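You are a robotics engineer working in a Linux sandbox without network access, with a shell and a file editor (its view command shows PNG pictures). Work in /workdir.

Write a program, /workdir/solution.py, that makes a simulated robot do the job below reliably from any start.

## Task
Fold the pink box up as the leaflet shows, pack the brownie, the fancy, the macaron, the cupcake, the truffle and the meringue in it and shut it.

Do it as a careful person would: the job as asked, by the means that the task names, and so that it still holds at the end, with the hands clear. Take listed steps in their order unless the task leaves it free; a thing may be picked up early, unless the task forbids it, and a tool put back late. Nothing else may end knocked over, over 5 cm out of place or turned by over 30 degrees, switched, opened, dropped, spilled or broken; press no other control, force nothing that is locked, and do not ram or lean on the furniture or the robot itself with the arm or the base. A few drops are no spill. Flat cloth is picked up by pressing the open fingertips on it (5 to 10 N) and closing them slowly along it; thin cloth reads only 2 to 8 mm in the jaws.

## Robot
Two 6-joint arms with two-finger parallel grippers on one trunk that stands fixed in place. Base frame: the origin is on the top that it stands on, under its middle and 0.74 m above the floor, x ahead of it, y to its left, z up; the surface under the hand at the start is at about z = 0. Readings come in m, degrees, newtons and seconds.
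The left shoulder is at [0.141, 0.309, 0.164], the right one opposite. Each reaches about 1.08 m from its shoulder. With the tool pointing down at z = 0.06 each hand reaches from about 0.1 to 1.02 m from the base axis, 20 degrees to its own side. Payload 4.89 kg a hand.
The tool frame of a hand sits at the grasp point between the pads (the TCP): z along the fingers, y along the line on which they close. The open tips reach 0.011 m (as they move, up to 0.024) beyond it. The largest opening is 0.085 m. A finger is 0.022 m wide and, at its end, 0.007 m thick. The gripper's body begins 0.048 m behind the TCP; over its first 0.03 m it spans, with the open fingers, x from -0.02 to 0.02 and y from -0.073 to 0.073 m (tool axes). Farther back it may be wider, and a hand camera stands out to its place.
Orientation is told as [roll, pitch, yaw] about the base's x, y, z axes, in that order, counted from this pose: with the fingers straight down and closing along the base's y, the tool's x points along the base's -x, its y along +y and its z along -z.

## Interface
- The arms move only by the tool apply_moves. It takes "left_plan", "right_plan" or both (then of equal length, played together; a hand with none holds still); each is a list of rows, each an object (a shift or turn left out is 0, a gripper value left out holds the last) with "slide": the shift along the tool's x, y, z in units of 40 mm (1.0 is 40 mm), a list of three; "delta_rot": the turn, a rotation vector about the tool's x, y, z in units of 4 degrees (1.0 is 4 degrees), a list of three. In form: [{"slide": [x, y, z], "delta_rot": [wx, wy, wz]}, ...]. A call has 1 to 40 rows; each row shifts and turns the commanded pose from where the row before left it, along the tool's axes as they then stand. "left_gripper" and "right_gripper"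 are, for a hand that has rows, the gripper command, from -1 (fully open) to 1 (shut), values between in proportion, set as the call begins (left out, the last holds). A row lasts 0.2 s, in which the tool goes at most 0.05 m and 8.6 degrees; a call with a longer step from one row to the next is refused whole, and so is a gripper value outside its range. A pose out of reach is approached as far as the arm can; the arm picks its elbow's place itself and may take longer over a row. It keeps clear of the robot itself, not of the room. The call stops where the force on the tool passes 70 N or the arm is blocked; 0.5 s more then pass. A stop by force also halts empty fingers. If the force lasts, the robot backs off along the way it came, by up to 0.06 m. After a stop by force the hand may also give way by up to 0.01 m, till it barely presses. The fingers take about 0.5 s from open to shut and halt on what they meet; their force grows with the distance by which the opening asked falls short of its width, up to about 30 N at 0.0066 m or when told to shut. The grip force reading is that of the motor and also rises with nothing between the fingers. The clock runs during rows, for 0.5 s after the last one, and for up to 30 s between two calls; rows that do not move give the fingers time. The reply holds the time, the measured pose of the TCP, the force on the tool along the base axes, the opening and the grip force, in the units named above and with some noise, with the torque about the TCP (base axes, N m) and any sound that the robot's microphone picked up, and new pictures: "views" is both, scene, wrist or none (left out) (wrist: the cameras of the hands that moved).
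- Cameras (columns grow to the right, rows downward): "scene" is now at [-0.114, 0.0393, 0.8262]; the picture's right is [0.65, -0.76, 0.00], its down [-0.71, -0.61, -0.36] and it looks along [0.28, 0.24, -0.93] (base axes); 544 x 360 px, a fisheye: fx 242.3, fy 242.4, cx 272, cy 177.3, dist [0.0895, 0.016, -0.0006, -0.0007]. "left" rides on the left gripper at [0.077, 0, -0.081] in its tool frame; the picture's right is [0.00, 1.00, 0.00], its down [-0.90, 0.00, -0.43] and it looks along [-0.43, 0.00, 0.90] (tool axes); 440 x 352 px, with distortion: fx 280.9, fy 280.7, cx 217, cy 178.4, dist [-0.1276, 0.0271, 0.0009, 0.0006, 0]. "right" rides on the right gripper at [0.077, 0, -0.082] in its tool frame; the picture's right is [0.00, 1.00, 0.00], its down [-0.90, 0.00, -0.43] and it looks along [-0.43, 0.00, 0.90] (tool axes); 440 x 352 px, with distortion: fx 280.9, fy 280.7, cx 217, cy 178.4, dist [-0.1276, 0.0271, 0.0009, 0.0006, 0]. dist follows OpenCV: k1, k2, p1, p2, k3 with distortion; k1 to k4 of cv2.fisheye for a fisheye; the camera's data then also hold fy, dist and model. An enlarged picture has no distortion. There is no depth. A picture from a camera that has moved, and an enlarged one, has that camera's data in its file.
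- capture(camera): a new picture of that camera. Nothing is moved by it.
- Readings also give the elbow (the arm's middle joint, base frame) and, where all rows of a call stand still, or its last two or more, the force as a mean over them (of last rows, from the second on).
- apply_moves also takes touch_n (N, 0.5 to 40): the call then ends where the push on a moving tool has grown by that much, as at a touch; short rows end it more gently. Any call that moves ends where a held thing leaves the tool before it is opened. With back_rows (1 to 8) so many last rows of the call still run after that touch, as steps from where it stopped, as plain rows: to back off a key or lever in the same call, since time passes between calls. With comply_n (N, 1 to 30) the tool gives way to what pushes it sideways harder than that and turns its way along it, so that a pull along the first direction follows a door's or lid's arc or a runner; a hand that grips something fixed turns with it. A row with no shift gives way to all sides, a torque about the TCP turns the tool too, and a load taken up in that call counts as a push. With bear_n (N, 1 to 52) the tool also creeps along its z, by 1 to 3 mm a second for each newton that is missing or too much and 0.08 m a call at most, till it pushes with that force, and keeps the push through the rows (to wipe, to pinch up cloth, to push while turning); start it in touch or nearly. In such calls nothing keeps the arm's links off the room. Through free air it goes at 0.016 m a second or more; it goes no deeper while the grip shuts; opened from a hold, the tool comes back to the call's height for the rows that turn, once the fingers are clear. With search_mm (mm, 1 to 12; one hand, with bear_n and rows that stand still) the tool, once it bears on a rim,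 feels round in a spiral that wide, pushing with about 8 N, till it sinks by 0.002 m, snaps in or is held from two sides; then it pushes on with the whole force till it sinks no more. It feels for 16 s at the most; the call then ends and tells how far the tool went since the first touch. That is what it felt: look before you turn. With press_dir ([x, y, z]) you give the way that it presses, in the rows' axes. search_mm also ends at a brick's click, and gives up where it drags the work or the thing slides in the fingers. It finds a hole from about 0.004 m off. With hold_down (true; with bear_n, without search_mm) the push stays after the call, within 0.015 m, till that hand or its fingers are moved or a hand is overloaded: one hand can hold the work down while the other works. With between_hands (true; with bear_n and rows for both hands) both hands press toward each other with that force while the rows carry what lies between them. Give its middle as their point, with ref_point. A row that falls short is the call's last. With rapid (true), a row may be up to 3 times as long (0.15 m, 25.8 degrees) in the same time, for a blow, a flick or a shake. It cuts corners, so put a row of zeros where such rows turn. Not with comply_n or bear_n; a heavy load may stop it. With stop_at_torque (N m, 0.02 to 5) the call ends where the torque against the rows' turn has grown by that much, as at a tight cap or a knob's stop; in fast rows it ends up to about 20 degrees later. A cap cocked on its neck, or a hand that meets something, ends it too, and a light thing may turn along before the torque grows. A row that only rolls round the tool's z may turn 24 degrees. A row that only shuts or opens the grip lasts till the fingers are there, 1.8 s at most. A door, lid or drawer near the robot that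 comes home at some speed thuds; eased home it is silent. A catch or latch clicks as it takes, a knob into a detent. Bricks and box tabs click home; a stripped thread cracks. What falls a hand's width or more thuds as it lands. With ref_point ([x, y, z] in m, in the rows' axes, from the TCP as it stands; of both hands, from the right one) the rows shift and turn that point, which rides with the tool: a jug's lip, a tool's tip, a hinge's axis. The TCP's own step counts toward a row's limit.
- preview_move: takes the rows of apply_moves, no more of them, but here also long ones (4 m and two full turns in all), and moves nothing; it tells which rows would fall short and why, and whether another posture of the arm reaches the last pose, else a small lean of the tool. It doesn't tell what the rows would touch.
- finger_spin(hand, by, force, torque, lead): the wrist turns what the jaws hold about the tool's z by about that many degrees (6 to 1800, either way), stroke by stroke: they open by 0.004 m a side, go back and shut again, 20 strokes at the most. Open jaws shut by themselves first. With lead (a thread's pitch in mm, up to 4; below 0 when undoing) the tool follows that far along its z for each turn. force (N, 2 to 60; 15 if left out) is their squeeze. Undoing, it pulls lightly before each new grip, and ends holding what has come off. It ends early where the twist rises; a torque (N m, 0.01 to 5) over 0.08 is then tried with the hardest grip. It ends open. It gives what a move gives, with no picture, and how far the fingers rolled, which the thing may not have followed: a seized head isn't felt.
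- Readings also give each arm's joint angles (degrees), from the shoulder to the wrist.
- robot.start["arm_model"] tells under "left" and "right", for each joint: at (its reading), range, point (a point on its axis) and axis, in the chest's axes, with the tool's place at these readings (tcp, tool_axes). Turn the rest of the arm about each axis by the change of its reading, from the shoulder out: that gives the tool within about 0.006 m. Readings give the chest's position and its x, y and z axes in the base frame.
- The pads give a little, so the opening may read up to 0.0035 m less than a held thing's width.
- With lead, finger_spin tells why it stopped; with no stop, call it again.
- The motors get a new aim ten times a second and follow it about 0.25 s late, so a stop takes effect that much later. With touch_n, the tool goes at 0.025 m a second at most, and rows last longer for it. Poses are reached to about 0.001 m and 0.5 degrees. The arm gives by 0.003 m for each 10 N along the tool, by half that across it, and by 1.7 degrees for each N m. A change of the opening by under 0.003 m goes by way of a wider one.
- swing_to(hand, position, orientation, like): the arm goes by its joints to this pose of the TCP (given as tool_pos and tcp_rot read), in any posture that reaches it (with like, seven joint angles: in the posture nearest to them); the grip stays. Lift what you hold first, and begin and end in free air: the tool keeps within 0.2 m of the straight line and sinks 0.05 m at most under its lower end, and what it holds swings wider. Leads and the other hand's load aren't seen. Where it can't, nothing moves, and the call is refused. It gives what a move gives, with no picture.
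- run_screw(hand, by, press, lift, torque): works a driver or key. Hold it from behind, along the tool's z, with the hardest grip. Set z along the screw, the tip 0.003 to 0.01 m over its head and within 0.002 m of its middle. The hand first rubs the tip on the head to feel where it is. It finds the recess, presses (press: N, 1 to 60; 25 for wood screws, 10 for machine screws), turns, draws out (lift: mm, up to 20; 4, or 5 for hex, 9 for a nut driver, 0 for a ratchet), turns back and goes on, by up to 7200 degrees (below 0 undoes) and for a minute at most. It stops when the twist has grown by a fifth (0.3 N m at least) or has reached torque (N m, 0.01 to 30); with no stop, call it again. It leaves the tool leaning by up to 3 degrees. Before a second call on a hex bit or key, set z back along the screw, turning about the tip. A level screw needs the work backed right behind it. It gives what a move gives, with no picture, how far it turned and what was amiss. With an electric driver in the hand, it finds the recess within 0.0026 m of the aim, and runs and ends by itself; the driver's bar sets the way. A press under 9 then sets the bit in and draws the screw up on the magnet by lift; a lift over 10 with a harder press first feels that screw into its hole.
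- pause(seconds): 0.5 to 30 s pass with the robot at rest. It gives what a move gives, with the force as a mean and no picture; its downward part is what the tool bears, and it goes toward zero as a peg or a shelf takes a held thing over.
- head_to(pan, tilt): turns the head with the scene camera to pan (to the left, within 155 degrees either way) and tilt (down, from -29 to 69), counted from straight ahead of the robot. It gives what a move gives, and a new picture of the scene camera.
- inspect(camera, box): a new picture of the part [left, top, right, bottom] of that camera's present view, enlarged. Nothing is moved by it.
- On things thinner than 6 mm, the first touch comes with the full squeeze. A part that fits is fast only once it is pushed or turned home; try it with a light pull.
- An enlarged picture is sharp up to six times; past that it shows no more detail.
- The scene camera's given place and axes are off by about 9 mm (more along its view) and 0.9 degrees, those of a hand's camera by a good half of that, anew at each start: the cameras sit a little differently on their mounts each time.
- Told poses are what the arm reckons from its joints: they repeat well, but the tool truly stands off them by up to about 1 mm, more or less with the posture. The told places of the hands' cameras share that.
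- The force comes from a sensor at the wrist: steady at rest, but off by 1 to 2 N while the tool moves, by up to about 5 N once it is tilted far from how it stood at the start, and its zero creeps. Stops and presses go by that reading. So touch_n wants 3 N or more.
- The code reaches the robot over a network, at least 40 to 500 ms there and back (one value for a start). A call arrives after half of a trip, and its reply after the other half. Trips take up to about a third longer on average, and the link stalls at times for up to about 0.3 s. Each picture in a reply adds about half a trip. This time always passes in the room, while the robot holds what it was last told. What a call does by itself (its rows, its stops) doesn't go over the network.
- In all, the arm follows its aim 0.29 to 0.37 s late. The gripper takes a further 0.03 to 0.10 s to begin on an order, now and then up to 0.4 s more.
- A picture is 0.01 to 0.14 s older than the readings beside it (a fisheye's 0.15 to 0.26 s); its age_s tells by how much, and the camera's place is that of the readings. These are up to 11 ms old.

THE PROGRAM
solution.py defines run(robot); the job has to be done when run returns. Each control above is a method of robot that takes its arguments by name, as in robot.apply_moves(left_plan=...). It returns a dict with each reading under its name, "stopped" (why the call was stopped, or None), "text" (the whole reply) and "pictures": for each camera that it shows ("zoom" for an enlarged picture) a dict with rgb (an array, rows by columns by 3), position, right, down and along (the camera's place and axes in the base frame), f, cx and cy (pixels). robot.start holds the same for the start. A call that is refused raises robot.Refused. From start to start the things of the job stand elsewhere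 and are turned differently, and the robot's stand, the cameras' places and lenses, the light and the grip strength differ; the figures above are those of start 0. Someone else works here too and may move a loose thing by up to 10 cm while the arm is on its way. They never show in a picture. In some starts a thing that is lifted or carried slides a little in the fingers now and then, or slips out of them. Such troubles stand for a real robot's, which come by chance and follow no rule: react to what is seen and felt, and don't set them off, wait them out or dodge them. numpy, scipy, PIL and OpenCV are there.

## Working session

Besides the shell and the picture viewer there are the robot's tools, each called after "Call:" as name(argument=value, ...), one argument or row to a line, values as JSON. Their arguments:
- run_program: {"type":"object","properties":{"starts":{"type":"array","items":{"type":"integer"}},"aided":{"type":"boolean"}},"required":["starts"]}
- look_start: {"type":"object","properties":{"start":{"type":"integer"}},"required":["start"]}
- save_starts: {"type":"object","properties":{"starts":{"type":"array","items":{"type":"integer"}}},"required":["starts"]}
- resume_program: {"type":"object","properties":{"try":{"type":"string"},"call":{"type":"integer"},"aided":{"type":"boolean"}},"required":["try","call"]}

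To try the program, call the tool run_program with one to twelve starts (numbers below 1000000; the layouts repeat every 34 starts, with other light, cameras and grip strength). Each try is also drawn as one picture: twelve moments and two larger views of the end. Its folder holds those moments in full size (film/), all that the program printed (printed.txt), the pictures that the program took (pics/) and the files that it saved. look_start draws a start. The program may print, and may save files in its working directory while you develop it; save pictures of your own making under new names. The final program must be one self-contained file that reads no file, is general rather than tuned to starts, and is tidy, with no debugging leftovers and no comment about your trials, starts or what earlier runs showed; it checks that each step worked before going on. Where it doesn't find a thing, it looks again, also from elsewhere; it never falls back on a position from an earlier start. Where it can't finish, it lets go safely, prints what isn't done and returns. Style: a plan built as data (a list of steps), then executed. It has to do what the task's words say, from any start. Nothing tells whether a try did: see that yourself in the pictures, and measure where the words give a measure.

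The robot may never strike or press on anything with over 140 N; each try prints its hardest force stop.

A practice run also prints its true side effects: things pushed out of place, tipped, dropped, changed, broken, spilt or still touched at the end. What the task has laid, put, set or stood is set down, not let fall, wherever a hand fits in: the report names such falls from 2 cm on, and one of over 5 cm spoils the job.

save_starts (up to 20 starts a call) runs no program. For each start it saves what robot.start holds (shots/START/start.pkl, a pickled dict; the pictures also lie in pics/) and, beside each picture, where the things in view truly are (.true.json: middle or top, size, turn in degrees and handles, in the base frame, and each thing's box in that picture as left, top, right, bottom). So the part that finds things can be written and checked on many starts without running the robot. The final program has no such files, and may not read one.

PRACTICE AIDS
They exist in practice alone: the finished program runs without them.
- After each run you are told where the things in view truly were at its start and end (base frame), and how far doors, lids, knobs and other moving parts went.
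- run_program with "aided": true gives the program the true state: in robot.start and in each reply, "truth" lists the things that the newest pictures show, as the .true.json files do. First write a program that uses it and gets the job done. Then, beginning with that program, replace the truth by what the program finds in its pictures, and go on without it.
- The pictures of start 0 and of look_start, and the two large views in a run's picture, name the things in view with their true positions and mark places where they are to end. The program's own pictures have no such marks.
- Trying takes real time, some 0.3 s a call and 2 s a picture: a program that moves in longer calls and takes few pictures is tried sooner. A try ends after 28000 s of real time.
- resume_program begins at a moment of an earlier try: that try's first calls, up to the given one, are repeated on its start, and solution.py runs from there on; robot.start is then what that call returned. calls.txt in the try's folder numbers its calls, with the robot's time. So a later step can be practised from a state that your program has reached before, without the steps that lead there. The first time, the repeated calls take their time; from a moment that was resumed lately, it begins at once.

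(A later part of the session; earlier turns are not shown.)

View /workdir/tmp/m091.png

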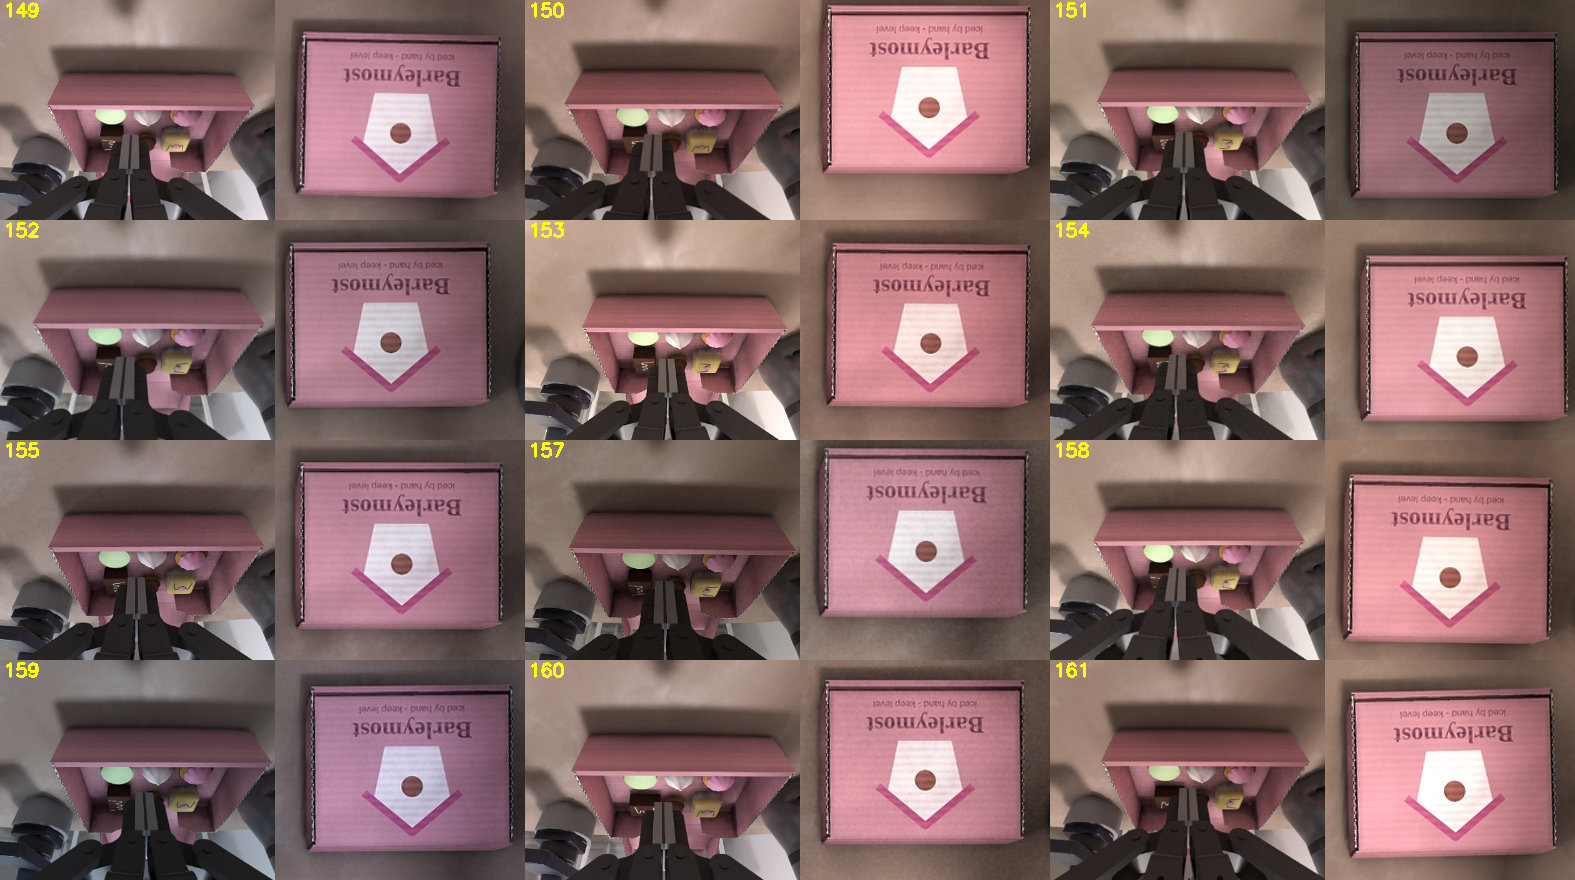

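View /workdir/tmp/in091.png

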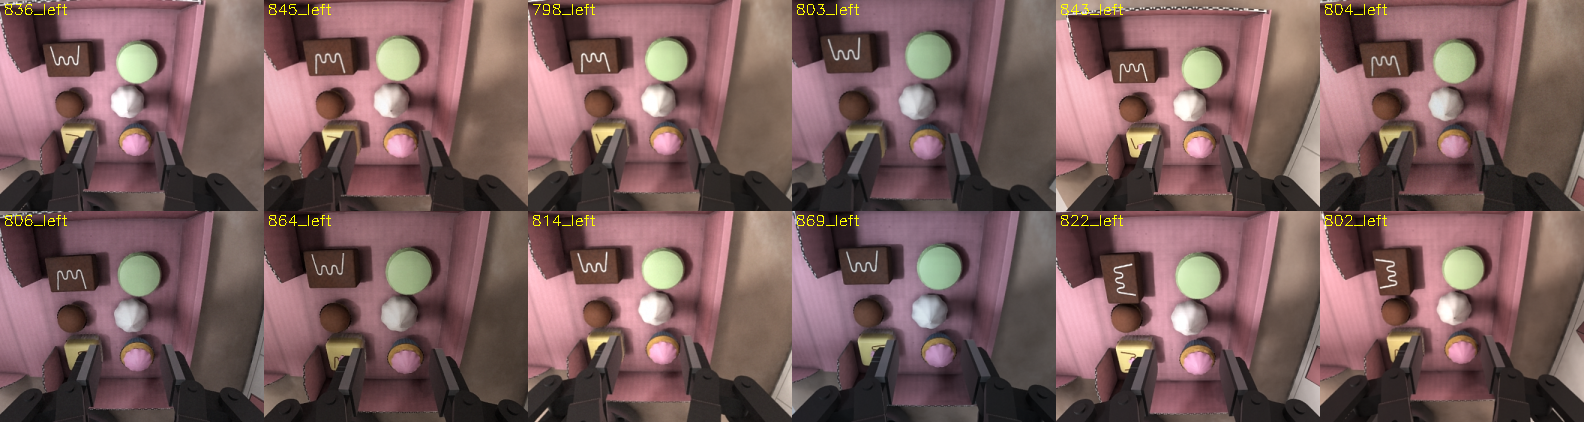

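View /workdir/tmp/in090.png

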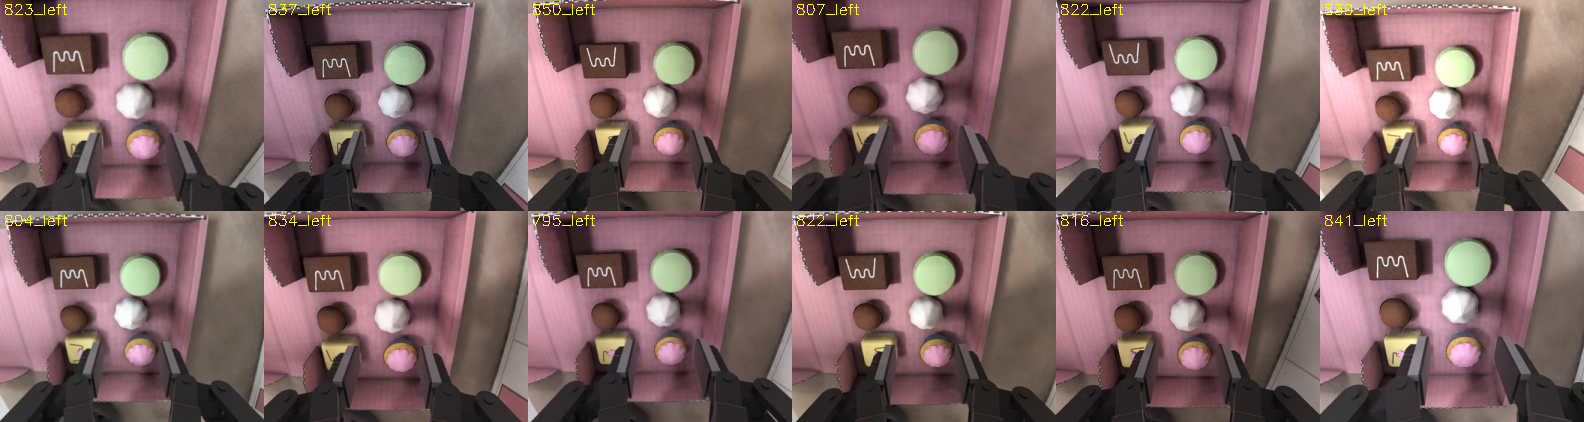

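```bash
cd /workdir && md5sum solution.py && python3 -m py_compile solution.py && grep -nE "open\(|imwrite|imread|np\.(load|save)|pickle|truth" solution.py; grep -nE "^(import|from) " solution.py; ls runs/091_start160; cat runs/09[01]_start*/printed.txt | sort | uniq -c; head -3 runs/091_start160/calls.txt | cut -c1-250; grep -ci "thud" runs/09[01]_start*/calls.txt | head -30; grep -n "left_gripper" runs/091_start160/calls.txt | cut -c1-160 | sed -n 1,5p
```

```text
fe3cea63a9c0a16bde96484704f43c0d  solution.py
6:import re
7:from collections import namedtuple
8:from functools import partial
10:import cv2
11:import numpy as np
12:from scipy.optimize import least_squares, minimize
13:from scipy.spatial.transform import Rotation
calls.txt
film
film.png
pics
printed.txt
solution.py
      1 Could not pack the brownie: the grip on the brownie does not get firm.
     24 The box is folded, packed and shut.
1 1.5 s apply_moves
2 3.6 s preview_move
3 9.9 s apply_moves
runs/090_start138/calls.txt:0
runs/090_start139/calls.txt:0
runs/090_start140/calls.txt:0
runs/090_start141/calls.txt:0
runs/090_start142/calls.txt:0
runs/090_start143/calls.txt:0
runs/090_start144/calls.txt:0
runs/090_start145/calls.txt:0
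runs/090_start146/calls.txt:0
runs/090_start147/calls.txt:0
runs/090_start148/calls.txt:0
runs/090_start169/calls.txt:0
runs/091_start149/calls.txt:0
runs/091_start150/calls.txt:0
runs/091_start151/calls.txt:0
runs/091_start152/calls.txt:0
runs/091_start153/calls.txt:0
runs/091_start154/calls.txt:0
runs/091_start155/calls.txt:0
runs/091_start157/calls.txt:0
runs/091_start158/calls.txt:0
runs/091_start159/calls.txt:0
runs/091_start160/calls.txt:0
runs/091_start161/calls.txt:0
```

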